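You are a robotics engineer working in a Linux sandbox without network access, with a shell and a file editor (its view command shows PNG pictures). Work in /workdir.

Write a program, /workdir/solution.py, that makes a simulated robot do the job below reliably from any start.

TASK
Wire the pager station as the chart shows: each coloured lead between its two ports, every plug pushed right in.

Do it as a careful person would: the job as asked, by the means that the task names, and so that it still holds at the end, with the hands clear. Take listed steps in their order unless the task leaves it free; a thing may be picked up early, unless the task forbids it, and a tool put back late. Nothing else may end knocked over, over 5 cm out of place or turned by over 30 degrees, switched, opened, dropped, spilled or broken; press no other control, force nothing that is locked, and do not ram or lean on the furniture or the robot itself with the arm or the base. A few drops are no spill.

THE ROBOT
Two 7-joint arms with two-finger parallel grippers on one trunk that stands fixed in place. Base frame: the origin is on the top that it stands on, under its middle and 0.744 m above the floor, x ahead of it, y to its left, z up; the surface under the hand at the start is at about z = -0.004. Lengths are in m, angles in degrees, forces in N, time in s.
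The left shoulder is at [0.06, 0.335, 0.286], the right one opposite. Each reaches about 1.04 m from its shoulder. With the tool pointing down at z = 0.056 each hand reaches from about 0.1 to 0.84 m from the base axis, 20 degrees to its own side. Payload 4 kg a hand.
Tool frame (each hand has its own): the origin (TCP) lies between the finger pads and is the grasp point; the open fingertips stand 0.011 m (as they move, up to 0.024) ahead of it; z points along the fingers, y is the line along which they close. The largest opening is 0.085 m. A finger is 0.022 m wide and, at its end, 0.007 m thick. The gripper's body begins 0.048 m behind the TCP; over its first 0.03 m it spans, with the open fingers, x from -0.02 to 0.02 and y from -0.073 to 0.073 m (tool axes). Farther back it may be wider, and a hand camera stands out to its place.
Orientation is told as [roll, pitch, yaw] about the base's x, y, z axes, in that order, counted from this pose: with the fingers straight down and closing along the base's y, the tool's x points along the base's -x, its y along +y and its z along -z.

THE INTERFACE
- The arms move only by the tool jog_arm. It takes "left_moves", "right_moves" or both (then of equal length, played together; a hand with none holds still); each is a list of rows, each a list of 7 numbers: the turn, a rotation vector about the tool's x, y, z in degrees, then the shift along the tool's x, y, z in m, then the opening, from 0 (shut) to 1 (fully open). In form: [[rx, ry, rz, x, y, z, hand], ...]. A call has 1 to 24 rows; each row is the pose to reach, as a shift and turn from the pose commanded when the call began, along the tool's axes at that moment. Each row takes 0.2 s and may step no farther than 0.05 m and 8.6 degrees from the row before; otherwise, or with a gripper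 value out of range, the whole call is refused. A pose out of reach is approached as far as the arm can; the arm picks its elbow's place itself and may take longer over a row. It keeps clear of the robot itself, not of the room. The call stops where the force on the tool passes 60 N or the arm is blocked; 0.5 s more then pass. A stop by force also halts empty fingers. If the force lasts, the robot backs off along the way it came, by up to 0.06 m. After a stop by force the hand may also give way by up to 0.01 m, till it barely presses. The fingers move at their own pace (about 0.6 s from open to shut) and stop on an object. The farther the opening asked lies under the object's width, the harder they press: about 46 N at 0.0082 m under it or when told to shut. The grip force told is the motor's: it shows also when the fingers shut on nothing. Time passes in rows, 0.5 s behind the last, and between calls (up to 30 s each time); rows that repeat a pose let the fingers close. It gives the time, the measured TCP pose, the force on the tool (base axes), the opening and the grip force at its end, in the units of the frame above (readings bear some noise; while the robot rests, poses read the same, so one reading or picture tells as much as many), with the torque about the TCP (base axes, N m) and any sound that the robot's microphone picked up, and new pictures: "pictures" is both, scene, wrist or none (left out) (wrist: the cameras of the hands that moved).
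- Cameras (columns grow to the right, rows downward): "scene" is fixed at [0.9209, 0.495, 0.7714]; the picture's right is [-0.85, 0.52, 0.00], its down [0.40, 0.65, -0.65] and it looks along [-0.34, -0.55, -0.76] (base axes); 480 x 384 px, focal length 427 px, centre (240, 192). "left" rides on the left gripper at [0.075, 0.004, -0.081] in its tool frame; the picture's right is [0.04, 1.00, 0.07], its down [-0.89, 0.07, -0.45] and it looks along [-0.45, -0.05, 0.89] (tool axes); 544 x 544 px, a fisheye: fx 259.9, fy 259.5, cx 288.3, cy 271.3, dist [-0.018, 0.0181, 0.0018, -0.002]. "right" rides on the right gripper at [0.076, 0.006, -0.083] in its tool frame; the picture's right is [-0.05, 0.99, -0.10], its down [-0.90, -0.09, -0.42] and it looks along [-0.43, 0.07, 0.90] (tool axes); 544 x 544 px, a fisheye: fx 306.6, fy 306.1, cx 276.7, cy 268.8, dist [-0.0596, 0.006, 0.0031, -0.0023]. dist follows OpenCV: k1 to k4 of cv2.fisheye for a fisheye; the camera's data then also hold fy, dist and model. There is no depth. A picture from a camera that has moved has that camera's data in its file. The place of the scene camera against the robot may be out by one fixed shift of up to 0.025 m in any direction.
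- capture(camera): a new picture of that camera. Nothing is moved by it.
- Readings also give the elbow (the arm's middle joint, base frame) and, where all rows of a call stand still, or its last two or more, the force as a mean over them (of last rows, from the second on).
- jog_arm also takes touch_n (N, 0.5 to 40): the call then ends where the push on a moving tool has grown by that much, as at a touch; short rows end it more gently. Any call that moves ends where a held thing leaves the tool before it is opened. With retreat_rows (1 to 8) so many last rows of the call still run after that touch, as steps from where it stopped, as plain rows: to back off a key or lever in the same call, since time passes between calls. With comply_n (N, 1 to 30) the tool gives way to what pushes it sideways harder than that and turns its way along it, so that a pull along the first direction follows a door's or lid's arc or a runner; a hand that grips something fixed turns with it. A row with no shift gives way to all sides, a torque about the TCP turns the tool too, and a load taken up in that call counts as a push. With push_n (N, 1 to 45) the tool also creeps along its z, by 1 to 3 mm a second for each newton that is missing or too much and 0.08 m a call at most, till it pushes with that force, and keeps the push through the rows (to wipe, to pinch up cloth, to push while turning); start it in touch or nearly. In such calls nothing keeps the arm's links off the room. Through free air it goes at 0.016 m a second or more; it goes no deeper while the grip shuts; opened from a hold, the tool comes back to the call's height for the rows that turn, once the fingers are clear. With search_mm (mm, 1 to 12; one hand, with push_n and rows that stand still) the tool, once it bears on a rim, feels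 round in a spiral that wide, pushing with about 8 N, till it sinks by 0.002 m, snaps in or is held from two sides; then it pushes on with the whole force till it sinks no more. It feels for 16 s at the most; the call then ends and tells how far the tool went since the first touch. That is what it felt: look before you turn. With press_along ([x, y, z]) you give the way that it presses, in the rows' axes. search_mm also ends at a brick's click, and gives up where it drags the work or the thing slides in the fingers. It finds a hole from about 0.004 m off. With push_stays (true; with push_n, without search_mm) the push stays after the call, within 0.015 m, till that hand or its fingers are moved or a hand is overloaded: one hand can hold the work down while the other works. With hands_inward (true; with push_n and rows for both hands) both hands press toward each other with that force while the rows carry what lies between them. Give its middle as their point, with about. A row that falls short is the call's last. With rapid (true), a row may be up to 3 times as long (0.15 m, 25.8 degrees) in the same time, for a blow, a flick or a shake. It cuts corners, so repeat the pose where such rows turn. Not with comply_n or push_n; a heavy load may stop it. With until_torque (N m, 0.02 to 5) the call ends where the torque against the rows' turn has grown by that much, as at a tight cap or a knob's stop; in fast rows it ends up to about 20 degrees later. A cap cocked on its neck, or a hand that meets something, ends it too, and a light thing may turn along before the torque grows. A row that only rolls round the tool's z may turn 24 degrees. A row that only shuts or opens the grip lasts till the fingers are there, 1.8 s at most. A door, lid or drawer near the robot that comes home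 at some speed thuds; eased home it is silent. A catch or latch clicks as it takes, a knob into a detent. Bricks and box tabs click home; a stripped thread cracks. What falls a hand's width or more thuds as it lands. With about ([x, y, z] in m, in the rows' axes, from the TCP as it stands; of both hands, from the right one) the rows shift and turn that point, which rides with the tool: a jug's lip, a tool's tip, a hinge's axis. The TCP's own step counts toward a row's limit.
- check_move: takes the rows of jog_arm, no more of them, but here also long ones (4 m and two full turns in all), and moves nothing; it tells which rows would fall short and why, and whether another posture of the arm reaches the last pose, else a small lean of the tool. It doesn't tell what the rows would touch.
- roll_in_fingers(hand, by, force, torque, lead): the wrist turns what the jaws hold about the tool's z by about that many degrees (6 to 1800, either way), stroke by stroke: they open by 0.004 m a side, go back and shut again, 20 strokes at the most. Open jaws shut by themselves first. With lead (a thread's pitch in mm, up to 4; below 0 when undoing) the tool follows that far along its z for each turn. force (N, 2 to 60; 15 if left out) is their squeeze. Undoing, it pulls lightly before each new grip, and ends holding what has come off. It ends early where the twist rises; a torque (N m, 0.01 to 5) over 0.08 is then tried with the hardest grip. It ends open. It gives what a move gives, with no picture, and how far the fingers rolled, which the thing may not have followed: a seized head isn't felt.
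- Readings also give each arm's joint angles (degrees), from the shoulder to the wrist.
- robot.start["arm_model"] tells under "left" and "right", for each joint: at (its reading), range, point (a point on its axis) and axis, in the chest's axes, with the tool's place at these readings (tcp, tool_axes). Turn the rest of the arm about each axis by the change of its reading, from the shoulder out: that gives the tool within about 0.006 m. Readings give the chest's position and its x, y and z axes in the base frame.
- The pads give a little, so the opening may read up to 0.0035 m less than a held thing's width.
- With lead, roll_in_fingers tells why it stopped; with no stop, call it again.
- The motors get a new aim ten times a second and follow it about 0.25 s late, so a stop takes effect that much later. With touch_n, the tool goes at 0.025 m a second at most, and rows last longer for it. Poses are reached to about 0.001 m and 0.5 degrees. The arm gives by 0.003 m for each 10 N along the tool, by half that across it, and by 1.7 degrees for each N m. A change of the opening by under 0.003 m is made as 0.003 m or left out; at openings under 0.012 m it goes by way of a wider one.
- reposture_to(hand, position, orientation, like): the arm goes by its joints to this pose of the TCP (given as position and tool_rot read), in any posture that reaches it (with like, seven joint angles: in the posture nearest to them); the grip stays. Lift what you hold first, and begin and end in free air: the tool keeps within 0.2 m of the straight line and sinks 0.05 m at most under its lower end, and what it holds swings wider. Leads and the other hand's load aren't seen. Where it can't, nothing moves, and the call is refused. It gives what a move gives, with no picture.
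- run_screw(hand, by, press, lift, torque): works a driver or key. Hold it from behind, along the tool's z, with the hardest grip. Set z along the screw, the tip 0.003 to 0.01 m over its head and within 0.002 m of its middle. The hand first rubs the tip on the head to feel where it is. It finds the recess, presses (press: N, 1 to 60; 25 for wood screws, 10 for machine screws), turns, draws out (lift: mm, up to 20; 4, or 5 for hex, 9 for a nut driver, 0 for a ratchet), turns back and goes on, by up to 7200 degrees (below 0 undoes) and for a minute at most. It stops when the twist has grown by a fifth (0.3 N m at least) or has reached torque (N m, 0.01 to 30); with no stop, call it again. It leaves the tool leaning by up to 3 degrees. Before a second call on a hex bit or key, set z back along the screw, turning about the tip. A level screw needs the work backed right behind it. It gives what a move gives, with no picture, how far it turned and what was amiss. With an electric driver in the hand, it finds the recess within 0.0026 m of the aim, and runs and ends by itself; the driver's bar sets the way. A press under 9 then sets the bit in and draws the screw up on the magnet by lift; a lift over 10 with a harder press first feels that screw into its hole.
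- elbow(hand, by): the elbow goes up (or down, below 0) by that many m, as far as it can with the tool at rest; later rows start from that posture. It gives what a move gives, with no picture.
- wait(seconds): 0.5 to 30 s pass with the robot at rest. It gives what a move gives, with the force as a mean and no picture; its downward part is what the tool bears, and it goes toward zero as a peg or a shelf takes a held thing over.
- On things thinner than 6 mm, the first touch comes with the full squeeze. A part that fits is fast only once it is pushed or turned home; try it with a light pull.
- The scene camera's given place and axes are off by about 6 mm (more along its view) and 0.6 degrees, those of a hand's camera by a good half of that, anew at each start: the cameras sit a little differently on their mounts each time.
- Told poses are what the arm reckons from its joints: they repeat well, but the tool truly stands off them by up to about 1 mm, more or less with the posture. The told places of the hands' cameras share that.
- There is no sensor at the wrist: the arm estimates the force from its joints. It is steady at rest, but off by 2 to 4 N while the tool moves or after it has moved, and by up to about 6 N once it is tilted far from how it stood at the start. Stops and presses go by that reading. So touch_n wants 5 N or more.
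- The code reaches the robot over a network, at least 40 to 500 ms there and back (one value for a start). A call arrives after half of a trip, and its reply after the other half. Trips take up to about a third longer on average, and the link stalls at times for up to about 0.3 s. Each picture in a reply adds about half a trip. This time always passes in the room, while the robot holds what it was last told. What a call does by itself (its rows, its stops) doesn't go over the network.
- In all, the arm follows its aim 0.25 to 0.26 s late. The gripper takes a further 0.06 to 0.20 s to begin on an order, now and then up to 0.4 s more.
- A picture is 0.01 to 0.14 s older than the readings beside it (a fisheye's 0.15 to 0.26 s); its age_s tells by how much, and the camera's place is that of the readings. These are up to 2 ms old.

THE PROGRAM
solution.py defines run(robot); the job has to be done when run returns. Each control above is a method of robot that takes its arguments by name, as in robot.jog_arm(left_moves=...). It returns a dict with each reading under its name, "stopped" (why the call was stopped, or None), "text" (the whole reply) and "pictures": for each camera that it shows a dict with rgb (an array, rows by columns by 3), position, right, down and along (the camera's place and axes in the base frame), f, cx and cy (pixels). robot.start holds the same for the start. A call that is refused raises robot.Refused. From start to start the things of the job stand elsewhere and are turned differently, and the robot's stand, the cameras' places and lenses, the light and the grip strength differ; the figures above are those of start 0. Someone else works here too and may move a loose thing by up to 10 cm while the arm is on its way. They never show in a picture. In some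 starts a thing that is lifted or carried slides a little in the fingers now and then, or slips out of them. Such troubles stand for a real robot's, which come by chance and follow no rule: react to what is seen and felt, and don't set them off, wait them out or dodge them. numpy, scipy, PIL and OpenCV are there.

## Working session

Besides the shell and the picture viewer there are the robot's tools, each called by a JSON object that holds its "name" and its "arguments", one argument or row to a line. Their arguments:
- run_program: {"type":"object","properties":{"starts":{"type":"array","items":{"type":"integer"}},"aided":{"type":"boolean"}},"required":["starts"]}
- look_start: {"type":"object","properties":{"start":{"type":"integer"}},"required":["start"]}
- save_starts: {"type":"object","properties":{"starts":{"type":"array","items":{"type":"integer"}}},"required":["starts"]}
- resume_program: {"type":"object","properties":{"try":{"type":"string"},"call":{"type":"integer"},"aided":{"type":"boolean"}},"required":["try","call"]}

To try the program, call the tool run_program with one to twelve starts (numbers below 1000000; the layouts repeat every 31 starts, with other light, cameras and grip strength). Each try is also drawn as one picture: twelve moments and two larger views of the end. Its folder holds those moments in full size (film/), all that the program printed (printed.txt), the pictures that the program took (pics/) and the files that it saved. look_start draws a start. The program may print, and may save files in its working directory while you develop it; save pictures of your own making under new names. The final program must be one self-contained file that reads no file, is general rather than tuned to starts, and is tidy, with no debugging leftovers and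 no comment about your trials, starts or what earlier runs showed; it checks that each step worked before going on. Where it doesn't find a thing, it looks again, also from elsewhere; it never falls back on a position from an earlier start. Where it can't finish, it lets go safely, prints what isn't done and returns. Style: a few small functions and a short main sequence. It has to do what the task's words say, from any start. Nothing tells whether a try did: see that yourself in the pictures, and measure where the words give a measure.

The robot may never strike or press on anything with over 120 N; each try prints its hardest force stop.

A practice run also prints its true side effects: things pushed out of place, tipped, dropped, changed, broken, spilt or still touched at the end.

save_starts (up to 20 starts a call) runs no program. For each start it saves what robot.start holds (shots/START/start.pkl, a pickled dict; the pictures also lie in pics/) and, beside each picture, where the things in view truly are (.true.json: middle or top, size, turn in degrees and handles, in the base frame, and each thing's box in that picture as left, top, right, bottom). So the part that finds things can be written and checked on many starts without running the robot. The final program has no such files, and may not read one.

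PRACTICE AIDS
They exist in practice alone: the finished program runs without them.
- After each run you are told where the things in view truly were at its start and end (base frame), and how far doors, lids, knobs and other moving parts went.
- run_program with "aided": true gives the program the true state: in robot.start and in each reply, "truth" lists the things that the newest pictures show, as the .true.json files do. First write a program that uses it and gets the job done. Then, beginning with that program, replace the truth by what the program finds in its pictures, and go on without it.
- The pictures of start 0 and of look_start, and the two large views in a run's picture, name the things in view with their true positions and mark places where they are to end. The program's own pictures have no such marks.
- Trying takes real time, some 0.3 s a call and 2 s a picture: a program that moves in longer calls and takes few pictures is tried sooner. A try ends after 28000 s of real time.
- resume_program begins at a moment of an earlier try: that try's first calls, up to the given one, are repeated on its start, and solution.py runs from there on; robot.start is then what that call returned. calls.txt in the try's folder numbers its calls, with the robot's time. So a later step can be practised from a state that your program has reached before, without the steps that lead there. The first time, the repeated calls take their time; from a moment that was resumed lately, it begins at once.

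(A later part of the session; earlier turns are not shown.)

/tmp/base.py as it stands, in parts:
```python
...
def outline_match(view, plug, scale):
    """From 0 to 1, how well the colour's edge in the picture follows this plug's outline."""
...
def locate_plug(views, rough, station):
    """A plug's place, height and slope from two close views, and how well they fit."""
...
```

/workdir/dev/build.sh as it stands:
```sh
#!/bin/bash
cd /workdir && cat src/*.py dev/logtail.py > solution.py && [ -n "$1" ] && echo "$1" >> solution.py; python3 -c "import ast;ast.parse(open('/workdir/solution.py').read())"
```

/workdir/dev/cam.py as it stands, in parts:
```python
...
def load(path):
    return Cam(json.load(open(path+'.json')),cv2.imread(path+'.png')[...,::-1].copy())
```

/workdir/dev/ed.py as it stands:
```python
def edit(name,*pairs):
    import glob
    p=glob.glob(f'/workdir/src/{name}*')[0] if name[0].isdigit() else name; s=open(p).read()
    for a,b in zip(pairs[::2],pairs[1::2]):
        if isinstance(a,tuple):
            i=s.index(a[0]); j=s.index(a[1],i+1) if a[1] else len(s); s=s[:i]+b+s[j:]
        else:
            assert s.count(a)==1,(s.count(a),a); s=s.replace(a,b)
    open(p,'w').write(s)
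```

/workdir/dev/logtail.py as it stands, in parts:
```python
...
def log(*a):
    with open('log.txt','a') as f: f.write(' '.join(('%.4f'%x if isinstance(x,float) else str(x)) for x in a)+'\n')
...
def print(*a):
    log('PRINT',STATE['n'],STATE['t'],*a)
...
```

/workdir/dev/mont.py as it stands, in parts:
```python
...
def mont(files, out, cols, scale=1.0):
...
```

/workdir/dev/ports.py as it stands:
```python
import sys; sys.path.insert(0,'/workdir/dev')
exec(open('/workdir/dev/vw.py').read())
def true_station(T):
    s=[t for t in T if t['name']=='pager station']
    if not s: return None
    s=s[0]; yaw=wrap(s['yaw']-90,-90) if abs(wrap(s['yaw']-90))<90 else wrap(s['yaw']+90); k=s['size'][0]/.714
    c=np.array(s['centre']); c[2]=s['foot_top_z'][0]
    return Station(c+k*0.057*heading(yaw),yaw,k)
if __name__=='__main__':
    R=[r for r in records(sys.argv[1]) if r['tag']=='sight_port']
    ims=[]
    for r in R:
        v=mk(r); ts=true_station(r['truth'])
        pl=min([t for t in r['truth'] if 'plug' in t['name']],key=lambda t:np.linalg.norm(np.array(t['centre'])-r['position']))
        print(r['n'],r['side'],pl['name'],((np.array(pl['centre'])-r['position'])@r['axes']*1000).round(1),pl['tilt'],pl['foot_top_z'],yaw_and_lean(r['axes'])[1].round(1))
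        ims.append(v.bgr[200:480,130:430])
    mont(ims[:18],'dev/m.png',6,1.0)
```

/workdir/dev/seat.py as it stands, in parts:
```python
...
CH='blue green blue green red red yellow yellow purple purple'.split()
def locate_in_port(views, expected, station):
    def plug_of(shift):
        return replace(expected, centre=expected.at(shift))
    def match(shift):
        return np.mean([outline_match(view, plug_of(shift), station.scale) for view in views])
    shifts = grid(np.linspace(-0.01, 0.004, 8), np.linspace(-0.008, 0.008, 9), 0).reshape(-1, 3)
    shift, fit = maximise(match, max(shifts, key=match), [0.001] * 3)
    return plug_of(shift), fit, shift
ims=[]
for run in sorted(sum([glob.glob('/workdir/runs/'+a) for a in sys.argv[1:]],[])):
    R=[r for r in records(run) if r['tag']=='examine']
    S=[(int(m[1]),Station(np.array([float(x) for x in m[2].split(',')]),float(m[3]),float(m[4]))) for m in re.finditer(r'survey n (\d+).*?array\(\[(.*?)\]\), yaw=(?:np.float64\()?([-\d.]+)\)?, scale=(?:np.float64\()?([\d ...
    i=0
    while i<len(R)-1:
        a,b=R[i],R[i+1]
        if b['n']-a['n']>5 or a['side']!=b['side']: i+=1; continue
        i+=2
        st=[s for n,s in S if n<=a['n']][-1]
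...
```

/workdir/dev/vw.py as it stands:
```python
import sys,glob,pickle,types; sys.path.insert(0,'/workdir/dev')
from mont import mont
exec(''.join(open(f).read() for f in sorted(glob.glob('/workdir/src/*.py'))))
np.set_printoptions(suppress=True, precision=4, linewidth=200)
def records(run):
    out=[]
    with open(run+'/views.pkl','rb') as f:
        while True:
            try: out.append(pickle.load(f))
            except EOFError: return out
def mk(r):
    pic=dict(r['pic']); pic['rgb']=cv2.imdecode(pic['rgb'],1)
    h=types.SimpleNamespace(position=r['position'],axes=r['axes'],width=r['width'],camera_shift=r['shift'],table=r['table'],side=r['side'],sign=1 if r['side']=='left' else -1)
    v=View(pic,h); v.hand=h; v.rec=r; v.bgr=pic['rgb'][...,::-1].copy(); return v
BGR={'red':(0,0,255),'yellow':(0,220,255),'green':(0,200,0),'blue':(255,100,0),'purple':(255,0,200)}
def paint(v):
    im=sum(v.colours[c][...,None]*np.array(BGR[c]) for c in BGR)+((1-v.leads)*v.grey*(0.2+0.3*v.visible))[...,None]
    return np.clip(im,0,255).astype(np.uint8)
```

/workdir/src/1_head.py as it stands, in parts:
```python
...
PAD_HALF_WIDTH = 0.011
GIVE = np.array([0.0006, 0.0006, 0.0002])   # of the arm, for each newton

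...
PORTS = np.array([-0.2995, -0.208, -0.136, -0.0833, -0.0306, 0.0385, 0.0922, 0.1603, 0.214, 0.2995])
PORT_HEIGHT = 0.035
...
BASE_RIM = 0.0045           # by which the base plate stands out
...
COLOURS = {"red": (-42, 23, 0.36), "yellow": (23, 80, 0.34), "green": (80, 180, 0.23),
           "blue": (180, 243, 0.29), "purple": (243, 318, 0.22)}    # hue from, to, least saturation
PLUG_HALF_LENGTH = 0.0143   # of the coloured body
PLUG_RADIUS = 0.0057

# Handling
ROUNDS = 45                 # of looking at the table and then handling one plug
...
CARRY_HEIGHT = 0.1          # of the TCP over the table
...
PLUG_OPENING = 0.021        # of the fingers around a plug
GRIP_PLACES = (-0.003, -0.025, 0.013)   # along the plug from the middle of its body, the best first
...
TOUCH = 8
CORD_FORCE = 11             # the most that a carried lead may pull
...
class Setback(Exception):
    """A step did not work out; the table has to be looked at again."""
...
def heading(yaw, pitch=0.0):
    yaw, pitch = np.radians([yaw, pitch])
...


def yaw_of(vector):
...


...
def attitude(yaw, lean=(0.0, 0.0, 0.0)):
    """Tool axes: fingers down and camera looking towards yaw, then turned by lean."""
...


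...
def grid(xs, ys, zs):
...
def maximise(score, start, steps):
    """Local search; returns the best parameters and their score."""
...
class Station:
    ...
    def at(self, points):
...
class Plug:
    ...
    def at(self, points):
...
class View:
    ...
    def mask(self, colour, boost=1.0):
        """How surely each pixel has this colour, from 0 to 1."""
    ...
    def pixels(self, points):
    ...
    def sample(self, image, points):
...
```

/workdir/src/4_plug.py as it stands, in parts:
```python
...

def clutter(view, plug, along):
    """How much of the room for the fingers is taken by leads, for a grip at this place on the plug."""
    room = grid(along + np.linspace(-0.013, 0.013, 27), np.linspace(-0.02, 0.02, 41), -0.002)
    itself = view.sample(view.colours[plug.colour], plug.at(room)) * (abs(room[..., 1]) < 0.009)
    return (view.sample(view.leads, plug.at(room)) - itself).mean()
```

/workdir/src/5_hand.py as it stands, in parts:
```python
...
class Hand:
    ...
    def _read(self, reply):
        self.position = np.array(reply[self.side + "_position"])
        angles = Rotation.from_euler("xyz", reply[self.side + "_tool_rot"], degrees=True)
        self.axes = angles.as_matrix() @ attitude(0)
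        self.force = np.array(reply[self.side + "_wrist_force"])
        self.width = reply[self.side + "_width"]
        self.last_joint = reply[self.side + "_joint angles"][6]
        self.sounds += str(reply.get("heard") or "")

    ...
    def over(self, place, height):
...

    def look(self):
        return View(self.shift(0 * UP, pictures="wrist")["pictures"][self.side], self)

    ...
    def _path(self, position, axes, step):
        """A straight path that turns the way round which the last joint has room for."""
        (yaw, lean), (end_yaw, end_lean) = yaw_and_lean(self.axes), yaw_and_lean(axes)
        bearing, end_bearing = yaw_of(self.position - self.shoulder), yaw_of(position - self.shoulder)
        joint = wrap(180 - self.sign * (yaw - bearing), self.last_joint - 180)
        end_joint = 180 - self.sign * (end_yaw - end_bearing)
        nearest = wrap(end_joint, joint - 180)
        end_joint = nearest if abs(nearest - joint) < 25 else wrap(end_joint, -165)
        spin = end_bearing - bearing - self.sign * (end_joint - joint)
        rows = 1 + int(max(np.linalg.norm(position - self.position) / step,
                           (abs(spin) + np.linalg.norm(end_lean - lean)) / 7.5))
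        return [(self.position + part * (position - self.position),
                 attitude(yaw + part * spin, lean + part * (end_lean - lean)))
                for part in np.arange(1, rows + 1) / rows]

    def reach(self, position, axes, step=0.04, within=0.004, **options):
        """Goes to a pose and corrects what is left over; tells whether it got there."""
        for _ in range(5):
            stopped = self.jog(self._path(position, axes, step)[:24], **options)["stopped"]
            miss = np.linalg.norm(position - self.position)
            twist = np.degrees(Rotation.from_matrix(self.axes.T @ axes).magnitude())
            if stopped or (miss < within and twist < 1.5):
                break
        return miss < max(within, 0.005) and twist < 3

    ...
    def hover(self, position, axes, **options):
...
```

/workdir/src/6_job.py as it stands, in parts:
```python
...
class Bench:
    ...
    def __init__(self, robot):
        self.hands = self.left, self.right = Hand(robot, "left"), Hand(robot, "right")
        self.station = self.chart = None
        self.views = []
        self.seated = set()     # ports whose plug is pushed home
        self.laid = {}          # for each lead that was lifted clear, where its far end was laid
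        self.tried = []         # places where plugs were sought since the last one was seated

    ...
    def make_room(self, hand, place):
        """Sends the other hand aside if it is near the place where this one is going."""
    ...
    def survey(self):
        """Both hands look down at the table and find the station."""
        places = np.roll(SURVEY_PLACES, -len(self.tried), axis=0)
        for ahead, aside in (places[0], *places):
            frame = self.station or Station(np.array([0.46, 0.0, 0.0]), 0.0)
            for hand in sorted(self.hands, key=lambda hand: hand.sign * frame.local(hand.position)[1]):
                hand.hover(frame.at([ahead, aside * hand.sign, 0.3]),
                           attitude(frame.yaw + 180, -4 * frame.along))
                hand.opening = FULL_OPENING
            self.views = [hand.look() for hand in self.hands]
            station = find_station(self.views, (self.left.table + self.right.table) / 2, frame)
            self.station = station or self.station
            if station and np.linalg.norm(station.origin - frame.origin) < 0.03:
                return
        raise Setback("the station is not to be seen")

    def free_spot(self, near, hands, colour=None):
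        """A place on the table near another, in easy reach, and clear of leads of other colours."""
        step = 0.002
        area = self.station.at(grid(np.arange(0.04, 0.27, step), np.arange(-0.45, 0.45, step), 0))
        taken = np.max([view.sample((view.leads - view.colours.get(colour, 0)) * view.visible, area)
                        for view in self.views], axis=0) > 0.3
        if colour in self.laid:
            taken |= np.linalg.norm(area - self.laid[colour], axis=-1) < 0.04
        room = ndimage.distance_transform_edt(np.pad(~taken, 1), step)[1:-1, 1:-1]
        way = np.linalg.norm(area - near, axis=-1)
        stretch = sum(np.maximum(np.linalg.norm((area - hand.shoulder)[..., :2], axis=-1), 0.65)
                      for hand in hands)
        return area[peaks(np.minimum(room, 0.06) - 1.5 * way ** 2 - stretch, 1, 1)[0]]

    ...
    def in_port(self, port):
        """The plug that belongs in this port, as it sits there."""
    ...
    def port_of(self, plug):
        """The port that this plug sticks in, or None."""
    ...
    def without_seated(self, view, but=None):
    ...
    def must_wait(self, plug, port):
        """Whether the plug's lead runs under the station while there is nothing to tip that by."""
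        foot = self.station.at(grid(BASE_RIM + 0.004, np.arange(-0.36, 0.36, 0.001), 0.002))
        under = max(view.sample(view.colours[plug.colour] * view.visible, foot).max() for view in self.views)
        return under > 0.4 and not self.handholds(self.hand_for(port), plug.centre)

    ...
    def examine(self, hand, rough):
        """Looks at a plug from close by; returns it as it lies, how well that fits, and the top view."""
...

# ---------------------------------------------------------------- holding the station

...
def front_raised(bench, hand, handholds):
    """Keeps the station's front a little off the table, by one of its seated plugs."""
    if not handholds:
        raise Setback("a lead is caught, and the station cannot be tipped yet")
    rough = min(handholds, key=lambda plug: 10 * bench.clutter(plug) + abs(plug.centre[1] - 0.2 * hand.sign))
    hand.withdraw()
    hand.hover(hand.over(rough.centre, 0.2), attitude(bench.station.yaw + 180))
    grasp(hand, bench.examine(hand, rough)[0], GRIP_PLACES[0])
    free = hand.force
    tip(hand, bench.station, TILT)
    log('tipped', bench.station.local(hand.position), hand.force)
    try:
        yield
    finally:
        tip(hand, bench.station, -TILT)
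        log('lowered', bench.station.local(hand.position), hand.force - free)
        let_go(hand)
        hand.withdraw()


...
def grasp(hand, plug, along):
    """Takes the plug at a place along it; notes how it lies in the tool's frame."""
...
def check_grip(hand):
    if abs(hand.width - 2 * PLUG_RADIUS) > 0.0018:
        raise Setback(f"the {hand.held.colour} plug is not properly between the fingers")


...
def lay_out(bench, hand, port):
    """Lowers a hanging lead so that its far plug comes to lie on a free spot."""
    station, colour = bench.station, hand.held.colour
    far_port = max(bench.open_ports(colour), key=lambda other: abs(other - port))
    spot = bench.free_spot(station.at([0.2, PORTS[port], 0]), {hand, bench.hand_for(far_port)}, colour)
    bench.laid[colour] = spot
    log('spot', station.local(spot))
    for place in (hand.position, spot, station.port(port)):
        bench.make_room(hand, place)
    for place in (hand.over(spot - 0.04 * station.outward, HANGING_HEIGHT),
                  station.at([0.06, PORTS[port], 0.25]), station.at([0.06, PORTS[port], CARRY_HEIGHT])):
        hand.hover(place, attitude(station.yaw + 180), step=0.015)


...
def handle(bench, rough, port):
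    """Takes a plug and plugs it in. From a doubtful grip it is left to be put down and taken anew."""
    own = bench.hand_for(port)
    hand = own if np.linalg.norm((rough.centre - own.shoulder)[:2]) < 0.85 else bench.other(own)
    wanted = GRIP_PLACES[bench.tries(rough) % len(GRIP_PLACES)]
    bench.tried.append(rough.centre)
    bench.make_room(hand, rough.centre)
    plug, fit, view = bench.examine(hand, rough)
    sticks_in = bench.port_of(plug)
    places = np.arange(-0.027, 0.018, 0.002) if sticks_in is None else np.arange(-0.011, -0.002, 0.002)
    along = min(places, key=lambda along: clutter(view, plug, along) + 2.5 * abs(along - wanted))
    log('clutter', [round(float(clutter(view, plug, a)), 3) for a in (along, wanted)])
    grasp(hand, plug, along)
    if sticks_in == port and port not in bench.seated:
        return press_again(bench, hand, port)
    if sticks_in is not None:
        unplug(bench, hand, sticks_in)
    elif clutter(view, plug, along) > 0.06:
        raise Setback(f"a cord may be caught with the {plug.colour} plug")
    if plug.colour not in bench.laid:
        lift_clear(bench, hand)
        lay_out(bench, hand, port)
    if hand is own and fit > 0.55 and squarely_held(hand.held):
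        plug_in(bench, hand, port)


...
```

View /workdir/dev/m.png

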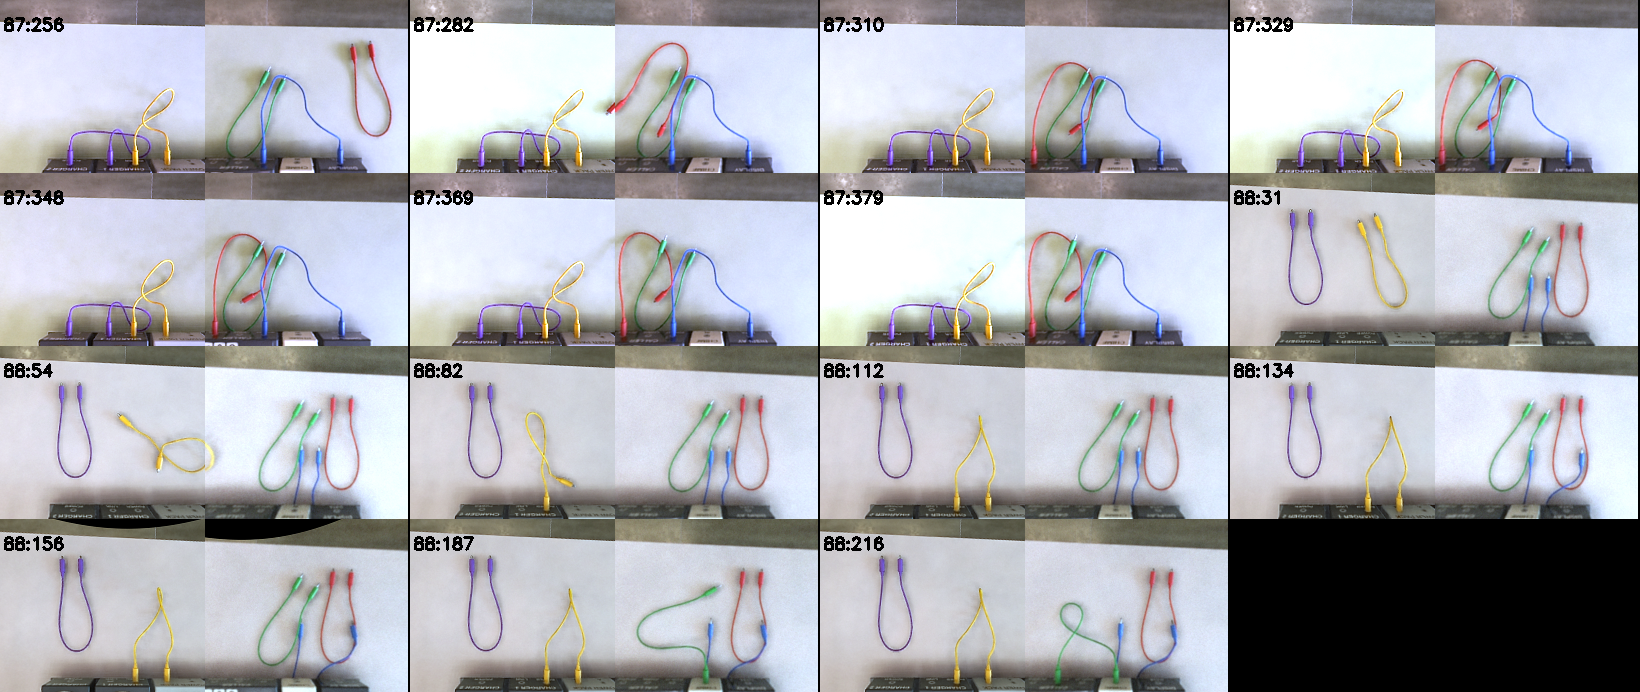

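```bash
cd /workdir && grep -h -B3 "may be caught" runs/024_*/log.txt runs/01[4-9]_*/log.txt 2>/dev/null| grep -v "^fit\|^--" | cut -c1-170; grep "may be caught" runs/*/log.txt | cut -c1-40; cat > dev/cl.py <<'E'
import sys; sys.path.insert(0,'/workdir/dev')
from ports import *
import re
ims=[]
for f in sorted(glob.glob('/workdir/runs/*/log.txt')):
    ns=[int(m) for m in re.findall(r'PRINT (\d+).*'+sys.argv[1],open(f).read())]
    if not ns or f.split('/')[-2][:3]<sys.argv[2]: continue
    try: R=[r for r in records(f[:-8]) if r['tag']=='examine']
    except Exception: continue
    for n in ns:
        r=[r for r in R if r['n']<n][-1]; v=mk(r); c=v.pixels(np.array([*r['position'][:2],r['table']])).astype(int)
        im=cv2.resize(v.bgr[c[1]-70:c[1]+70,c[0]-70:c[0]+70],(280,280)); cv2.putText(im,f"{f.split('/')[-2]}:{n}",(3,18),0,0.6,(0,0,255),2); ims.append(im)
mont(ims,'dev/m.png',5,1.0)
E
python3 dev/cl.py "may be caught" 014
```

```text
clutter [0.08, 0.08]
grasp -0.0030 Plug(colour='blue', centre=array([-0.0027, -0.    ,  0.0197]), axis=array([-1.   , -0.   , -0.007])) 0.0104 [-0.2 -0.6 -0.1]
PRINT 384 906.4000 Looking again: a cord may be caught with the blue plug.
clutter [0.099, 0.106]
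grasp -0.0010 Plug(colour='blue', centre=array([ 0.    , -0.    ,  0.0221]), axis=array([-1.   , -0.   ,  0.007])) 0.0104 [ 0.7 -0.7  2.5]
PRINT 404 949.1000 Looking again: a cord may be caught with the blue plug.
clutter [0.08, 0.08]
grasp -0.0030 Plug(colour='blue', centre=array([-0.0036,  0.    ,  0.0211]), axis=array([-1.    , -0.    ,  0.0035])) 0.0115 [ 0.7 -0.4  1.4]
PRINT 405 947.3000 Looking again: a cord may be caught with the blue plug.
clutter [0.075, 0.075]
grasp -0.0030 Plug(colour='blue', centre=array([-0.0023,  0.    ,  0.0222]), axis=array([-1.    ,  0.    , -0.0017])) 0.0104 [ 0.8 -0.4  2.6]
PRINT 121 275.5000 Looking again: a cord may be caught with the blue plug.
clutter [0.076, 0.076]
grasp -0.0030 Plug(colour='blue', centre=array([-0.0022,  0.    ,  0.0221]), axis=array([-1.    ,  0.    , -0.0018])) 0.0108 [ 0.4 -0.   2.4]
PRINT 143 320.4000 Looking again: a cord may be caught with the blue plug.
runs/024_start74/log.txt:PRINT 384 906.4
runs/024_start74/log.txt:PRINT 404 949.1
runs/024_start79/log.txt:PRINT 405 947.3
runs/024_start88/log.txt:PRINT 121 275.5
runs/024_start88/log.txt:PRINT 143 320.4
```

View /workdir/dev/m.png

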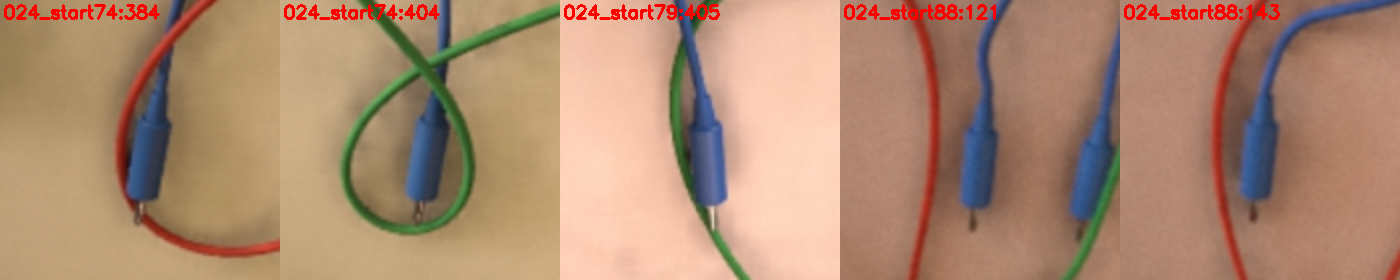

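```bash
cd /workdir && python3 - <<'E'
import pickle,glob,numpy as np
for f in sorted(glob.glob('shots/*/start.pkl'),key=lambda f:int(f.split('/')[1])):
    d=pickle.load(open(f,'rb'))
    print(f.split('/')[1].rjust(2),*[f"{np.round(d[s+'_joint angles']).astype(int)} {np.round(d[s+'_position'],2)}" for s in ('left','right')])
d=d['arm_model']['left']
print([j['range'] for j in d['joints']] if 'joints' in d else d)
E
for r in runs/024_*; do grep PIC -m0 $r/moves.txt; grep "pictures" $r/moves.txt | tail -2 | grep -o "^[0-9]* t=[0-9.]* [lr]\|J=\[[^]]*\]" | tr '\n' ' '; echo; done
```

```text
 0 [  2  19 -36  79  11  85 143] [0.44 0.14 0.35] [-41  40 -84  94  41  83 133] [ 0.46 -0.28  0.27]
 1 [ 14   9 -27  86   4  85 140] [0.36 0.11 0.37] [-25  31 -62  82  27  83 143] [ 0.49 -0.23  0.31]
 2 [ 31   0   2  95   0  86 151] [0.33 0.18 0.37] [-14  18 -51  84  14  85 143] [ 0.42 -0.17  0.35]
 3 [ -8  13 -36  86   8  84 151] [0.42 0.19 0.36] [-29  24 -52  93  20  73 153] [ 0.47 -0.28  0.27]
 4 [-31  25 -76  89  24  85 134] [0.42 0.2  0.34] [-15  11 -42  88   8  84 153] [ 0.41 -0.21  0.36]
 5 [ 28  -1   0  95   0  86 152] [0.33 0.18 0.38] [ -9  15 -41  88  10  81 148] [ 0.42 -0.18  0.33]
 6 [ -41   41 -104   96   40   95  117] [0.39 0.24 0.33] [  0  21 -40  83  14  81 140] [ 0.44 -0.13  0.32]
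 7 [ 19  23 -20  75   8  84 141] [0.45 0.08 0.33] [-39  34 -80  87  34  87 140] [ 0.47 -0.28  0.31]
 8 [ -3  17 -37  87  10  79 145] [0.43 0.16 0.32] [-17  10 -42  89   7  83 154] [ 0.41 -0.22  0.35]
 9 [ -2  17 -35  86  10  80 146] [0.43 0.16 0.33] [  16   22   24   93   -9   67 -170] [ 0.5  -0.34  0.24]
10 [ 22  23 -18  66   7  92 141] [0.45 0.07 0.38] [  47   32   79   90  -32   84 -146] [ 0.49 -0.34  0.29]
11 [  5  17 -29  80   8  85 146] [0.44 0.14 0.35] [-41  36 -67  91  34  76 149] [ 0.5  -0.34  0.24]
12 [ -4  16 -37  86  10  81 146] [0.43 0.17 0.33] [ -3  20 -40  90  13  75 142] [ 0.43 -0.15  0.29]
13 [ 12  35 -30  64  17  84 141] [0.54 0.08 0.29] [-29  30 -66  82  28  85 143] [ 0.48 -0.25  0.32]
14 [  2  20 -33  92  11  72 144] [0.43 0.15 0.28] [-17  30 -53  82  24  79 143] [ 0.5  -0.21  0.29]
15 [ 13  34 -29  61  16  88 143] [0.54 0.09 0.32] [-44  42 -89  94  42  86 132] [ 0.46 -0.29  0.27]
16 [-17  33 -56  83  28  79 140] [0.5  0.2  0.27] [ -6  16 -41  81  10  87 146] [ 0.43 -0.17  0.36]
17 [  8  22 -31  86  12  75 140] [0.45 0.12 0.28] [-17  10 -42  90   7  82 154] [ 0.4  -0.22  0.35]
18 [ -35   23   20   77   -8   81 -125] [0.38 0.68 0.31] [ -28   22   18   70   -7   89 -135] [ 0.43 -0.63  0.36]
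19 [ 16  23 -22  84   9  75 141] [0.45 0.1  0.29] [-40  41 -85  92  41  85 132] [ 0.47 -0.28  0.28]
20 [  2  18 -32  84  10  81 145] [0.44 0.15 0.33] [-26  32 -63  85  29  81 141] [ 0.49 -0.23  0.29]
21 [-12  28 -45  80  20  80 146] [0.51 0.2  0.29] [-25  34 -65  85  31  81 139] [ 0.49 -0.23  0.28]
22 [ 11  35 -29  70  17  79 141] [0.54 0.09 0.26] [-56  41 -94  99  41  86 136] [ 0.43 -0.34  0.28]
23 [  4  19 -34  80  11  84 143] [0.44 0.13 0.34] [-19  10 -43  88   7  85 156] [ 0.4  -0.22  0.36]
24 [ 10  23 -31  82  12  78 139] [0.45 0.1  0.3 ] [-39  36 -81  88  35  86 138] [ 0.47 -0.28  0.31]
25 [-17  30 -54  81  25  81 143] [0.5  0.21 0.29] [ -28   23   22   75   -8   84 -132] [ 0.42 -0.64  0.33]
26 [ -13   25   28   82  -12   76 -138] [0.46 0.58 0.28] [-37  31 -73  86  30  85 143] [ 0.47 -0.27  0.32]
27 [132 -40  68  94  38 100 118] [0.39 0.25 0.36] [  1  22 -36  91  13  71 141] [ 0.44 -0.14  0.27]
28 [  4  14 -26  80   6  87 150] [0.43 0.17 0.37] [-42  38 -71  91  37  77 147] [ 0.5  -0.34  0.24]
29 [ 27  40 -14  53   9  88 141] [0.54 0.01 0.29] [  27   15   60   91  -13   81 -146] [ 0.43 -0.46  0.33]
30 [-21   9 -42  96   6  77 158] [0.39 0.24 0.32] [ -32   24   13   83   -6   74 -135] [ 0.42 -0.63  0.27]
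31 [ -1  20 -39  85  13  79 141] [0.44 0.14 0.31] [-36  31 -74  82  29  89 144] [ 0.47 -0.27  0.34]
32 [ -3  18 -37  90  11  76 144] [0.43 0.16 0.3 ] [121 -30  74  96  29  93 132] [ 0.38 -0.26  0.36]
33 [ -3  17 -35  92  10  74 147] [0.43 0.17 0.3 ] [ -3  18 -40  82  12  84 144] [ 0.43 -0.15  0.35]
62 [ -4  20 -38  94  13  70 143] [0.43 0.16 0.27] [-39  26 -71  81  24  90 150] [ 0.46 -0.29  0.36]
63 [ 28  13 -15  88   4  79 137] [0.37 0.07 0.33] [120 -30  73  97  29  92 132] [ 0.38 -0.26  0.36]
{'at': [28.14, 13.38, -14.56, 87.67, 3.45, 79.38, 137.03], 'range': [[-175.0, 175.0], [-126.0, 126.0], [-175.0, 175.0], [2.0, 145.0], [-175.0, 175.0], [-117.0, 117.0], [-175.0, 175.0]], 'point': [[0.06, 0.33, -0.1283], [0.0625, 0.3347, 0.0], [0.1085, 0.3174, 0.2047], [0.1471, 0.2897, 0.4097], [0.2928, 0.1455, 0.3717], [0.3689, 0.0744, 0.3522], [0.3689, 0.0744, 0.1848]], 'axis': [[0.0, 0.0, -1.0], [0.4716, 0.8818, 0.0], [0.2041, -0.1091, 0.9729], [0.6721, 0.7382, -0.0582], [0.7195, -0.6696, -0.1842], [0.6814, 0.7319, 0.001], [0.0008, 0.0006, -1.0]], 'slides': [False, False, False, False, False, False, False], 'tcp': [0.369, 0.0745, 0.0427], 'tool_axes': [[-1.0, -0.0004, -0.0008], [-0.0004, 1.0, 0.0006], [0.0008, 0.0006, -1.0]]}
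442 t=1039.1 l J=[  7  36 -11  59   6  82   0] 443 t=1041.5 r J=[ 19  18   4  87   1  72 -31] 
672 t=1482.8 l J=[ -2  31  -6 102   4  47 -14] 674 t=1485.1 l J=[ 10  34  -6  97   4  50 -26] 
433 t=1080.1 l J=[ 13  24   2  76   1  76 -20] 434 t=1081.8 r J=[  2  36 -22  59  14  83 -12] 
443 t=1028.3 l J=[ 15  26   0  74   1  76 -20] 444 t=1029.8 r J=[ -8  32 -30  67  16  80 -16] 
380 t=912.3 l J=[  9  26 -15  78   8  75 -27] 381 t=914.5 r J=[ -4  26 -19  78   9  74 -12] 
476 t=1050.1 l J=[ -7  49 -42  88  37  57 -36] 478 t=1052.5 l J=[-18  48 -42  89  37  56 -24] 
555 t=1221.9 l J=[ -3  24 -10  81   6  72 -18] 556 t=1223.4 r J=[ 17  40  -7  53   5  83 -13] 
559 t=1223.1 l J=[ 20  32   1  66   0  77 -14] 560 t=1224.5 r J=[-10  26 -26  81  13  72 -23] 
514 t=1167.1 l J=[ -4  24 -15  79   7  73 -12] 515 t=1169.3 r J=[  8  29 -20  72  12  77 -27] 
410 t=1113.5 l J=[ 28  22  20  86  -6  70 -21] 411 t=1115.4 r J=[  4  35 -17  64  10  78  -8] 
301 t=641.1 l J=[  8  38 -39  64   7 104 140] 303 t=643.7 l J=[ 24  45 -38  51   6 107 128] 
405 t=1086.3 l J=[ -1  24  -9  76   4  77 -10] 406 t=1088.2 r J=[ -2  33 -38  68  22  82 -32] 
```

```bash
cd /workdir/dev && python3 - <<'E'
from ed import edit
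edit('1',
'''GIVE = np''','''USUAL_POSTURE = [5, 28, -10, 74, 6, 76, -15]
GIVE = np''',
'''PLUG_RADIUS = 0.0057
''','''PLUG_RADIUS = 0.0057
TAIL_RADIUS = 0.0035        # of the sleeve behind the body
''')
edit('4',
'''def clutter(view, plug, along):
    """How much of the room for the fingers is taken by leads, for a grip at this place on the plug."""
    room = grid(along + np.linspace(-0.013, 0.013, 27), np.linspace(-0.02, 0.02, 41), -0.002)
''','''def locate_in_port(views, expected, station):
    """The place of a plug that sticks in a port, square to the station, and how well the views fit."""
    def plug_of(shift):
        return replace(expected, centre=expected.at([*shift, 0]))

    def match(shift):
        return np.mean([outline_match(view, plug_of(shift), station.scale) for view in views])

    shifts = product(np.linspace(-0.014, 0.004, 10), np.linspace(-0.008, 0.008, 9))
    best, fit = maximise(match, max(shifts, key=match), [0.001, 0.001])
    return plug_of(best), fit


def clutter(view, plug, along, aside=0.02):
    """How much of the room for the fingers is taken by leads, for a grip at this place on the plug."""
    room = grid(along + np.linspace(-0.013, 0.013, 27), np.linspace(-aside, aside, 41), -0.002)
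''')
edit('5',
'''        self.last_joint = reply[self.side + "_joint angles"][6]
''','''        self.joints = reply[self.side + "_joint angles"]
''',
'self.last_joint - 180','self.joints[6] - 180',
'''    def look(self):''','''    def unwind(self):
        """Swings the shoulder round, high over the table, if it is turned backwards."""
        if abs(self.joints[0]) > 90:
            aloft = self.shoulder + (0.5, 0, 0.12)
            self.reach(aloft, self.axes)
            self._read(self.robot.reposture_to(hand=self.side, position=aloft.tolist(),
                                               orientation=[0, 0, 180], like=USUAL_POSTURE))

    def look(self):''',
'''            if stopped or (miss < within and twist < 1.5):
''','''            strained = np.linalg.norm(self.force) > options.get("touch_n", np.inf)
            if stopped or strained or (miss < within and twist < 1.5):
''')
edit('6',
'''                hand.hover(frame.at([ahead, aside * hand.sign, 0.3]),''','''                hand.unwind()
                hand.hover(frame.at([ahead, aside * hand.sign, 0.3]),''',
('''        """A place on the table near another, in easy''','''        if colour in self.laid:'''),
'''        """A place on the table near another, in easy reach and clear of leads, for a plug of this colour."""
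        step = 0.002
        cells = grid(np.arange(0.04, 0.27, step), np.arange(-0.45, 0.45, step), 0)
        area = self.station.at(cells)
        taken = np.max([view.sample(view.leads * view.visible, area) for view in self.views], axis=0) > 0.3
        for port in self.seated:
            taken |= (cells[..., 0] < 0.1) & (abs(cells[..., 1] - PORTS[port]) < 0.005)
''',
'''        under = max(view.sample(view.colours[plug.colour] * view.visible, foot).max() for view in self.views)
''','''        under = max(view.sample(view.mask(plug.colour, 1.4) * view.visible, foot).max() for view in self.views)
''',
('''        views = []
        for place in (beside''','''# ---------------------------------------------------------------- holding'''),
'''        views, port = [], self.port_of(rough)
        for place in (beside, rough.at([-0.005, 0, 0.09])):
            hand.hover(place, attitude(yaw_of(rough.axis)))
            views.append(self.without_seated(hand.look(), but=port))
        if port is None:
            plug, fit = locate_plug(views, rough, self.station)
        else:
            centre = hand.over(self.in_port(port).centre, self.station.scale * PORT_HEIGHT)
            plug, fit = locate_in_port(views, Plug(rough.colour, centre, -self.station.outward), self.station)
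        log('fit', plug, fit)
        if fit < (0.37 if port is None else 0.25):
            raise Setback(f"the {plug.colour} plug is not where it was")
        if plug.centre[2] < hand.table + PLUG_RADIUS + 0.0015 and abs(plug.axis[2]) < 0.11:
            plug = Plug(plug.colour, hand.over(plug.centre, PLUG_RADIUS), heading(yaw_of(plug.axis)))
        return plug, fit, views[1]


''',
'''    grasp(hand, bench.examine(hand, rough)[0], GRIP_PLACES[0])''','''    grasp(hand, bench.examine(hand, rough)[0], -0.005)''',
'''    if abs(hand.width - 2 * PLUG_RADIUS) > 0.0018:
''','''    thinnest = TAIL_RADIUS if hand.held.centre[0] < -0.02 else PLUG_RADIUS
    if not thinnest - 0.0009 < hand.width / 2 < PLUG_RADIUS + 0.0009:
''',
'''    far_port = max(''','''    for view in bench.views:
        view.leads -= view.colours[colour]
    far_port = max(''',
'''    bench.make_room(hand, place)
    hand.hover(hand.over(place, CARRY_HEIGHT)''','''    if np.linalg.norm(hand.force) > CORD_FORCE:
        raise Setback(f"the {hand.held.colour} lead is caught")
    bench.make_room(hand, place)
    hand.hover(hand.over(place, CARRY_HEIGHT)''',
'''np.arange(-0.011, -0.002, 0.002)''','''np.arange(-0.011, -0.004, 0.002)''',
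'''    elif clutter(view, plug, along) > 0.06:''','''    elif clutter(view, plug, along, PLUG_OPENING / 2) > 0.06 and len(bench.tried) < 4:''')
E
cd /workdir; python3 - <<'E'
import re,glob,numpy as np
F=[]
for f in glob.glob('runs/024*/moves.txt'):
    for l in open(f):
        if 'stopped' in l or 'about' in l or 'push_n' in l: continue
        m=re.search(r'F=\[(.*?)\] w=([\d.]+)',l); w=float(m[2])
        if w>0.018: F.append((np.linalg.norm([float(x) for x in m[1].split()]),f[5:16],l[:150]))
F.sort(); print(len(F),[round(F[int(len(F)*p)][0],1) for p in (.5,.9,.99,.999)]); [print(x) for x in F[-6:]]
E
```

```text
3082 [np.float64(1.8), np.float64(3.1), np.float64(4.2), np.float64(5.4)]
(np.float64(5.1), '024_start76', "280 t=685.5 l n=2 [0.7084 0.3518 0.0414] err=[-0.3  0.3 -0.7] [-0.1, 0.2, 24.7] F=[-0.1 -3.4  3.8] w=0.0207 J=[-13  64 -28  55  27  67 143] {'touch_n'")
(np.float64(5.383307533477908), '024_start76', '277 t=678.8 l n=3 [0.7071 0.3542 0.0936] err=[-0.1 -0.2  0.6] [-0.2, -0.2, 19.7] F=[-0.9 -3.9  3.6] w=0.0851 J=[-13  60 -30  53  27  72 149]  \n')
(np.float64(5.388877434122992), '024_start76', '156 t=400.0 l n=1 [0.6927 0.1665 0.0966] err=[-0.4  0.5 -0.5] [0.0, 0.0, 10.9] F=[-2.6 -2.8  3.8] w=0.0207 J=[  1  63 -40  50  36  76 138]  \n')
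(np.float64(5.3981478305063115), '024_start76', '115 t=290.7 l n=22 [0.5914 0.3155 0.0923] err=[-0.3 -0.4 -0.7] [0.0, 0.1, 29.5] F=[-2.3 -3.6  3.3] w=0.0851 J=[-16  47 -32  85  28  56 128]  \n')
(np.float64(5.4378304497290095), '024_start86', "388 t=867.1 l n=6 [0.6679 0.2285 0.0173] err=[ 0.6  0.  -0.6] [0.2, 0.1, -45.2] F=[-3.7 -1.2  3.8] w=0.0207 J=[  10   58    1   67    0   55 -144] {'t")
(np.float64(6.433506042586733), '024_start88', "142 t=319.2 r n=5 [ 0.5442 -0.3933  0.0228] err=[ 0.4 -0.   2.4] [0.0, 0.1, -10.3] F=[-0.7  1.1  6.3] w=0.0208 J=[-32  53 -41  96  45  48 140] {'touch")
```

```bash
cd /workdir; python3 - <<'E'
import re,glob,numpy as np
F=[]
for f in glob.glob('runs/024*/moves.txt'):
    last={}
    for l in open(f):
        m=re.search(r' ([lr]) n=.*F=\[(.*?)\] w=([\d.]+)',l); x=np.array([float(x) for x in m[2].split()])
        if "'touch_n': 11" in l: F.append((round(float(np.linalg.norm(x-last[m[1]])),1),round(float(np.linalg.norm(x)),1),f[14:16],l.split()[0],'stopped' in l))
        last[m[1]]=x
F.sort(); print(len(F),[F[int(len(F)*p)][0] for p in (.5,.9,.95)]); print(F[-25:]); print([x for x in F if x[-1]]); print([x for x in F if x[1]>5.5 and x[2]!='74'])
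E
```

```text
475 [1.7, 3.8, 4.9]
[(4.8, 1.9, '88', '332', False), (4.9, 1.7, '76', '199', False), (5.2, 9.3, '88', '125', False), (5.6, 14.3, '74', '529', False), (5.8, 6.4, '76', '197', False), (5.9, 3.1, '90', '351', False), (6.0, 3.1, '81', '120', False), (6.0, 13.8, '74', '559', False), (6.1, 3.3, '90', '219', False), (6.1, 5.9, '74', '527', False), (6.6, 6.8, '79', '62', False), (6.7, 8.8, '74', '408', False), (7.0, 9.7, '86', '290', False), (7.2, 7.9, '74', '558', False), (7.2, 8.0, '74', '190', False), (7.3, 7.8, '74', '590', False), (7.9, 7.3, '88', '123', False), (8.0, 8.0, '90', '187', False), (8.0, 8.6, '88', '268', False), (8.5, 10.4, '88', '236', False), (8.8, 10.4, '88', '301', False), (10.1, 8.0, '74', '406', False), (10.6, 3.5, '90', '189', False), (10.7, 10.5, '74', '297', False), (12.6, 10.7, '88', '145', False)]
[(0.6, 1.0, '74', '479', True), (1.4, 2.2, '79', '43', True), (2.1, 2.6, '74', '498', True), (2.2, 2.7, '74', '612', True), (2.8, 1.8, '74', '439', True), (3.6, 4.4, '86', '317', True), (4.0, 3.8, '74', '386', True), (4.3, 3.6, '74', '460', True)]
[(0.3, 10.9, '88', '147', False), (0.8, 6.4, '76', '198', False), (0.8, 8.1, '90', '188', False), (1.0, 9.8, '88', '303', False), (1.1, 11.2, '88', '237', False), (1.2, 8.2, '88', '124', False), (1.2, 10.7, '88', '146', False), (1.4, 7.6, '88', '269', False), (1.7, 9.1, '88', '302', False), (1.7, 11.0, '86', '291', False), (1.9, 8.2, '79', '63', False), (2.2, 9.9, '86', '292', False), (2.2, 12.5, '88', '238', False), (3.4, 5.7, '79', '293', False), (3.4, 9.5, '88', '270', False), (5.2, 9.3, '88', '125', False), (5.8, 6.4, '76', '197', False), (6.6, 6.8, '79', '62', False), (7.0, 9.7, '86', '290', False), (7.9, 7.3, '88', '123', False), (8.0, 8.0, '90', '187', False), (8.0, 8.6, '88', '268', False),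 (8.5, 10.4, '88', '236', False), (8.8, 10.4, '88', '301', False), (12.6, 10.7, '88', '145', False)]
```

```bash
cd /workdir; grep "^caught" runs/024*/log.txt | cut -c15-100 | awk '{printf "%s | ", $0} END{print ""}' | tr -s ' ' | sed 's,/log.txt:caught,,g'; cd dev; python3 - <<'E'
from ed import edit
edit('6','''    if np.linalg.norm(hand.force) > CORD_FORCE:''','''    if np.linalg.norm(hand.force) > TOUCH:''',
'''CARRY_HEIGHT), axes, touch_n=CORD_FORCE)''','''CARRY_HEIGHT), axes, touch_n=TOUCH)''')
E
cat > wait.py <<'E'
import sys,time; sys.path.insert(0,'/workdir/dev')
from ports import *
import re
def stations(run): return [(int(m[1]),Station(np.array([float(x) for x in m[2].split(',')]),float(m[3]),float(m[4]))) for m in re.finditer(r'survey n (\d+).*?array\(\[(.*?)\]\), yaw=(?:np.float64\()?([-\d.]+)\)?, scale=(?:np.float64\()?([\d.]+)',open(run+'/log.txt').read())]
if __name__=='__main__':
  for run in sorted(sum([glob.glob('/workdir/runs/'+a) for a in sys.argv[1:]],[])):
    S=stations(run)
    if len(S)<2: continue
    n,st=S[1]
    V=[mk(r) for r in records(run) if r['n'] in (n,n-1)]
    foot = st.at(grid(BASE_RIM + 0.004, np.arange(-0.36, 0.36, 0.001), 0.002))
    L=open(run+'/log.txt').read()
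    caught=set(re.findall(r"grasp \S+ Plug\(colour='(\w+)'.*\ncaught",L))
    print(run[-2:],' | '.join(('*' if c in caught else ' ')+c[0]+' '+' '.join('%.1f'%max(v.sample(v.mask(c,b)*v.visible,foot).max() for v in V) for b in (1,1.4,1.8)) for c in COLOURS))
E
python3 wait.py '024*'
```

```text
71 [0.133 0.2055 0.0627] [-1.3 1.2 -1. ] | 71 [ 0.1575 -0.229 0.0861] [-3.5 -1.3 0.9] | 74 [0.1449 0.1988 0.0958] [-1.2 0.8 1.2] | 74 [ 0.1458 -0.0853 0.0769] [-1.5 0.5 -1.2] | 74 [0.1465 0.3524 0.1172] [-2.5 -0.5 -1.7] | 74 [ 0.1594 -0.0613 0.0725] [-3.2 -0.6 -0.9] | 74 [ 0.1572 -0.2092 0.0639] [-2.7 1.7 -0.9] | 74 [ 0.1772 -0.1891 0.0887] [-2.5 2.2 -0.1] | 74 [ 0.1716 -0.2304 0.0781] [-1.9 2.6 -1.4] | 74 [ 0.154 -0.272 0.0809] [-2.5 2.4 -1.1] | 74 [ 0.138 -0.2838 0.0899] [-1. 2.5 -1.4] | 74 [ 0.1341 -0.2726 0.0879] [-2.3 1.7 -1.4] | 76 [ 0.1536 -0.1604 0.0702] [-3.3 0.7 0.4] | 76 [ 0.1388 -0.1906 0.073 ] [-3. 1.4 -1.4] | 79 [ 0.1118 -0.1435 0.0575] [-3.7 0.4 -1.7] | 79 [ 0.1306 -0.1105 0.0731] [-3.2 -1.2 -0.5] | 79 [0.1495 0.1673 0.0714] [-2.8 0.8 0.3] | 79 [ 0.1657 -0.3078 0.0947] [-4.8 1.3 -1. ] | 81 [0.115 0.1431 0.0479] [-5.5 1.8 -2.2] | 81 [0.1594 0.3419 0.0722] [-2.2 0.3 -0.4] | 86 [0.1294 0.2035 0.08 ] [-4. -0.6 0.3] | 86 [0.1207 0.2435 0.0521] [-4.7 0.7 0.8] | 88 [ 0.1094 -0.3394 0.0835] [-3.2 3.7 -2.3] | 88 [ 0.1025 -0.2199 0.0742] [-2. 0.6 -1.2] | 88 [ 0.144 -0.2227 0.0769] [-4.5 0.2 -0.1] | 88 [ 0.1449 -0.393 0.1165] [-3.3 3.5 -2.1] | 90 [ 0.1366 -0.3251 0.0751] [-1.8 0.9 -1.1] | 90 [ 0.1516 -0.3831 0.0733] [-3.9 2.9 -0.5] | 95 [0.123 0.1297 0.1097] [-0.7 -0.4 -2.4] | 95 [ 0.1265 -0.1275 0.0593] [-2.7 1. -2. ] | 
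71  r 0.0 0.0 0.0 | *y 1.0 1.0 1.0 |  g 0.0 0.0 0.0 | *b 0.9 1.0 1.0 |  p 0.7 1.0 1.0
74  r 0.0 0.0 0.0 | *y 1.0 1.0 1.0 |  g 0.0 0.0 0.0 | *b 1.0 1.0 1.0 | *p 0.5 0.9 1.0
76  r 0.7 1.0 1.0 |  y 0.9 1.0 1.0 |  g 0.0 0.0 0.0 | *b 0.9 1.0 1.0 |  p 0.0 0.0 0.0
79 *r 0.6 1.0 1.0 | *y 0.6 1.0 1.0 | *g 0.3 0.8 1.0 |  b 0.0 0.0 0.0 |  p 0.0 0.0 0.0
81  r 0.0 0.1 0.6 | *y 0.7 1.0 1.0 |  g 0.1 0.4 0.8 |  b 0.0 0.0 0.0 | *p 0.6 1.0 1.0
86  r 0.0 0.0 0.0 | *y 1.0 1.0 1.0 |  g 0.0 0.1 0.3 |  b 0.0 0.1 0.6 |  p 0.0 0.0 0.0
87  r 0.0 0.0 0.0 |  y 0.0 0.0 0.3 |  g 1.0 1.0 1.0 |  b 0.7 1.0 1.0 |  p 0.9 1.0 1.0
88  r 0.0 0.0 0.0 |  y 0.0 0.0 0.0 |  g 0.0 0.0 0.0 | *b 0.5 1.0 1.0 |  p 0.1 0.4 0.7
90  r 0.0 0.0 0.0 |  y 1.0 1.0 1.0 |  g 0.0 0.0 0.0 | *b 1.0 1.0 1.0 |  p 0.0 0.0 0.0
92  r 0.0 0.0 0.0 |  y 0.0 0.0 0.4 |  g 0.0 0.2 0.5 |  b 0.0 0.0 0.0 |  p 0.0 0.1 0.4
94  r 0.0 0.0 0.0 |  y 1.0 1.0 1.0 |  g 0.5 1.0 1.0 |  b 0.0 0.0 0.1 |  p 0.0 0.0 0.0
95  r 0.4 1.0 1.0 |  y 0.0 0.0 0.0 |  g 0.0 0.0 0.0 | *b 0.6 1.0 1.0 | *p 0.7 1.0 1.0
```

```bash
cd /workdir/dev; python3 - <<'E'
from ed import edit
edit('6','under > 0.4','under > 0.6')
E
cd ..; dev/build.sh "ROUNDS=1"
```

```text
(no output)
```

{"name": "run_program", "arguments": {
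  "starts": [86,27],
  "aided": true
}}

```text
start 86: the program ran to its end; ended at 182 s after 66 calls; force stops 0; side effects: none; picture: runs/025_start86/film.png
truly, at the start (base frame, m): blue station lead middle [0.629, -0.275, -0.003]; blue station plug middle [0.744, -0.246, -0.001], turned 95.0 degrees; blue station plug middle [0.748, -0.286, -0.001], turned 95.0 degrees; green station lead middle [0.639, -0.175, -0.003]; green station plug middle [0.754, -0.146, -0.001], turned 92.0 degrees; green station plug middle [0.755, -0.186, -0.001], turned 92.0 degrees; red station lead middle [0.601, -0.322, -0.002]; red station plug middle [0.716, -0.33, -0.001], turned -104.0 degrees; red station plug middle [0.707, -0.369, -0.001], turned -103.0 degrees; yellow station lead middle [0.497, 0.131, -0.003]; yellow station plug middle [0.601, 0.17, -0.001], turned 98.0 degrees; yellow station plug middle [0.606, 0.131, -0.001], turned 98.0 degrees; purple station lead middle [0.52, 0.328, -0.003]; purple station plug middle [0.635, 0.317, -0.001], turned -107.0 degrees; purple station plug middle [0.624, 0.279, -0.001], turned -107.0 degrees; wiring chart middle [0.205, -0.018, 0.126], turned 101.0 degrees
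truly, at the end (base frame, m): blue station lead middle [0.618, -0.301, -0.003]; blue station plug middle [0.742, -0.249, -0.001], turned 111.0 degrees; blue station plug middle [0.725, -0.338, -0.001], turned 92.0 degrees; green station lead middle [0.639, -0.175, -0.003]; green station plug middle [0.754, -0.146, -0.001], turned 92.0 degrees; green station plug middle [0.755, -0.186, -0.001], turned 92.0 degrees; red station lead middle [0.547, -0.084, 0.0]; red station plug middle [0.665, -0.063, -0.001], turned 113.0 degrees; red station plug middle [0.506, -0.119, 0.028], turned 101.0 degrees; yellow station lead middle [0.497, 0.131, -0.003]; yellow station plug middle [0.601, 0.17, -0.001], turned 98.0 degrees; yellow station plug middle [0.606, 0.131, -0.001], turned 98.0 degrees; purple station lead middle [0.52, 0.328, -0.003]; purple station plug middle [0.635, 0.317, -0.001], turned -107.0 degrees; purple station plug middle [0.624, 0.279, -0.001], turned -107.0 degrees; pager station middle [0.43, -0.093, 0.057], turned 94.0 degrees
t 181.7 calls 65 | 65 181.7000 Not done: no plug is seated in port 1, 2, 3, 4, 6, 7, 8, 9, 10

start 27: the program ran to its end; ended at 173 s after 61 calls; force stops 0; side effects: none; picture: runs/025_start27/film.png
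truly, at the start (base frame, m): blue station lead middle [0.684, -0.144, 0.004]; blue station plug middle [0.746, -0.098, 0.001], turned 101.0 degrees; blue station plug middle [0.753, -0.135, 0.001], turned -80.0 degrees; green station lead middle [0.479, -0.045, -0.002]; green station plug middle [0.595, -0.019, 0.001], turned 92.0 degrees; green station plug middle [0.596, -0.059, 0.001], turned 92.0 degrees; red station lead middle [0.574, -0.241, -0.001]; red station plug middle [0.67, -0.178, 0.001], turned -66.0 degrees; red station plug middle [0.686, -0.214, 0.001], turned -66.0 degrees; yellow station lead middle [0.554, 0.233, -0.001]; yellow station plug middle [0.661, 0.28, 0.001], turned 99.0 degrees; yellow station plug middle [0.667, 0.239, 0.001], turned 99.0 degrees; purple station lead middle [0.499, 0.338, -0.001]; purple station plug middle [0.577, 0.423, 0.001], turned 125.0 degrees; purple station plug middle [0.601, 0.39, 0.001], turned 125.0 degrees; wiring chart middle [0.19, -0.005, 0.128], turned 98.0 degrees
truly, at the end (base frame, m): blue station lead middle [0.684, -0.144, 0.004]; blue station plug middle [0.746, -0.098, 0.001], turned 101.0 degrees; blue station plug middle [0.753, -0.135, 0.001], turned -80.0 degrees; green station lead middle [0.479, -0.045, -0.002]; green station plug middle [0.595, -0.019, 0.001], turned 92.0 degrees; green station plug middle [0.596, -0.059, 0.001], turned 92.0 degrees; red station lead middle [0.574, -0.241, -0.001]; red station plug middle [0.67, -0.178, 0.001], turned -66.0 degrees; red station plug middle [0.686, -0.214, 0.001], turned -66.0 degrees; yellow station lead middle [0.513, 0.278, 0.006]; yellow station plug middle [0.624, 0.244, 0.001], turned -102.0 degrees; yellow station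 plug middle [0.452, 0.207, 0.03], turned -83.0 degrees; purple station lead middle [0.499, 0.338, -0.001]; purple station plug middle [0.577, 0.423, 0.001], turned 125.0 degrees; purple station plug middle [0.601, 0.39, 0.001], turned 125.0 degrees; pager station middle [0.393, 0.107, 0.057], turned 97.0 degrees
t 172.4 calls 60 | 60 172.4000 Not done: no plug is seated in port 1, 2, 3, 4, 5, 6, 8, 9, 10
```

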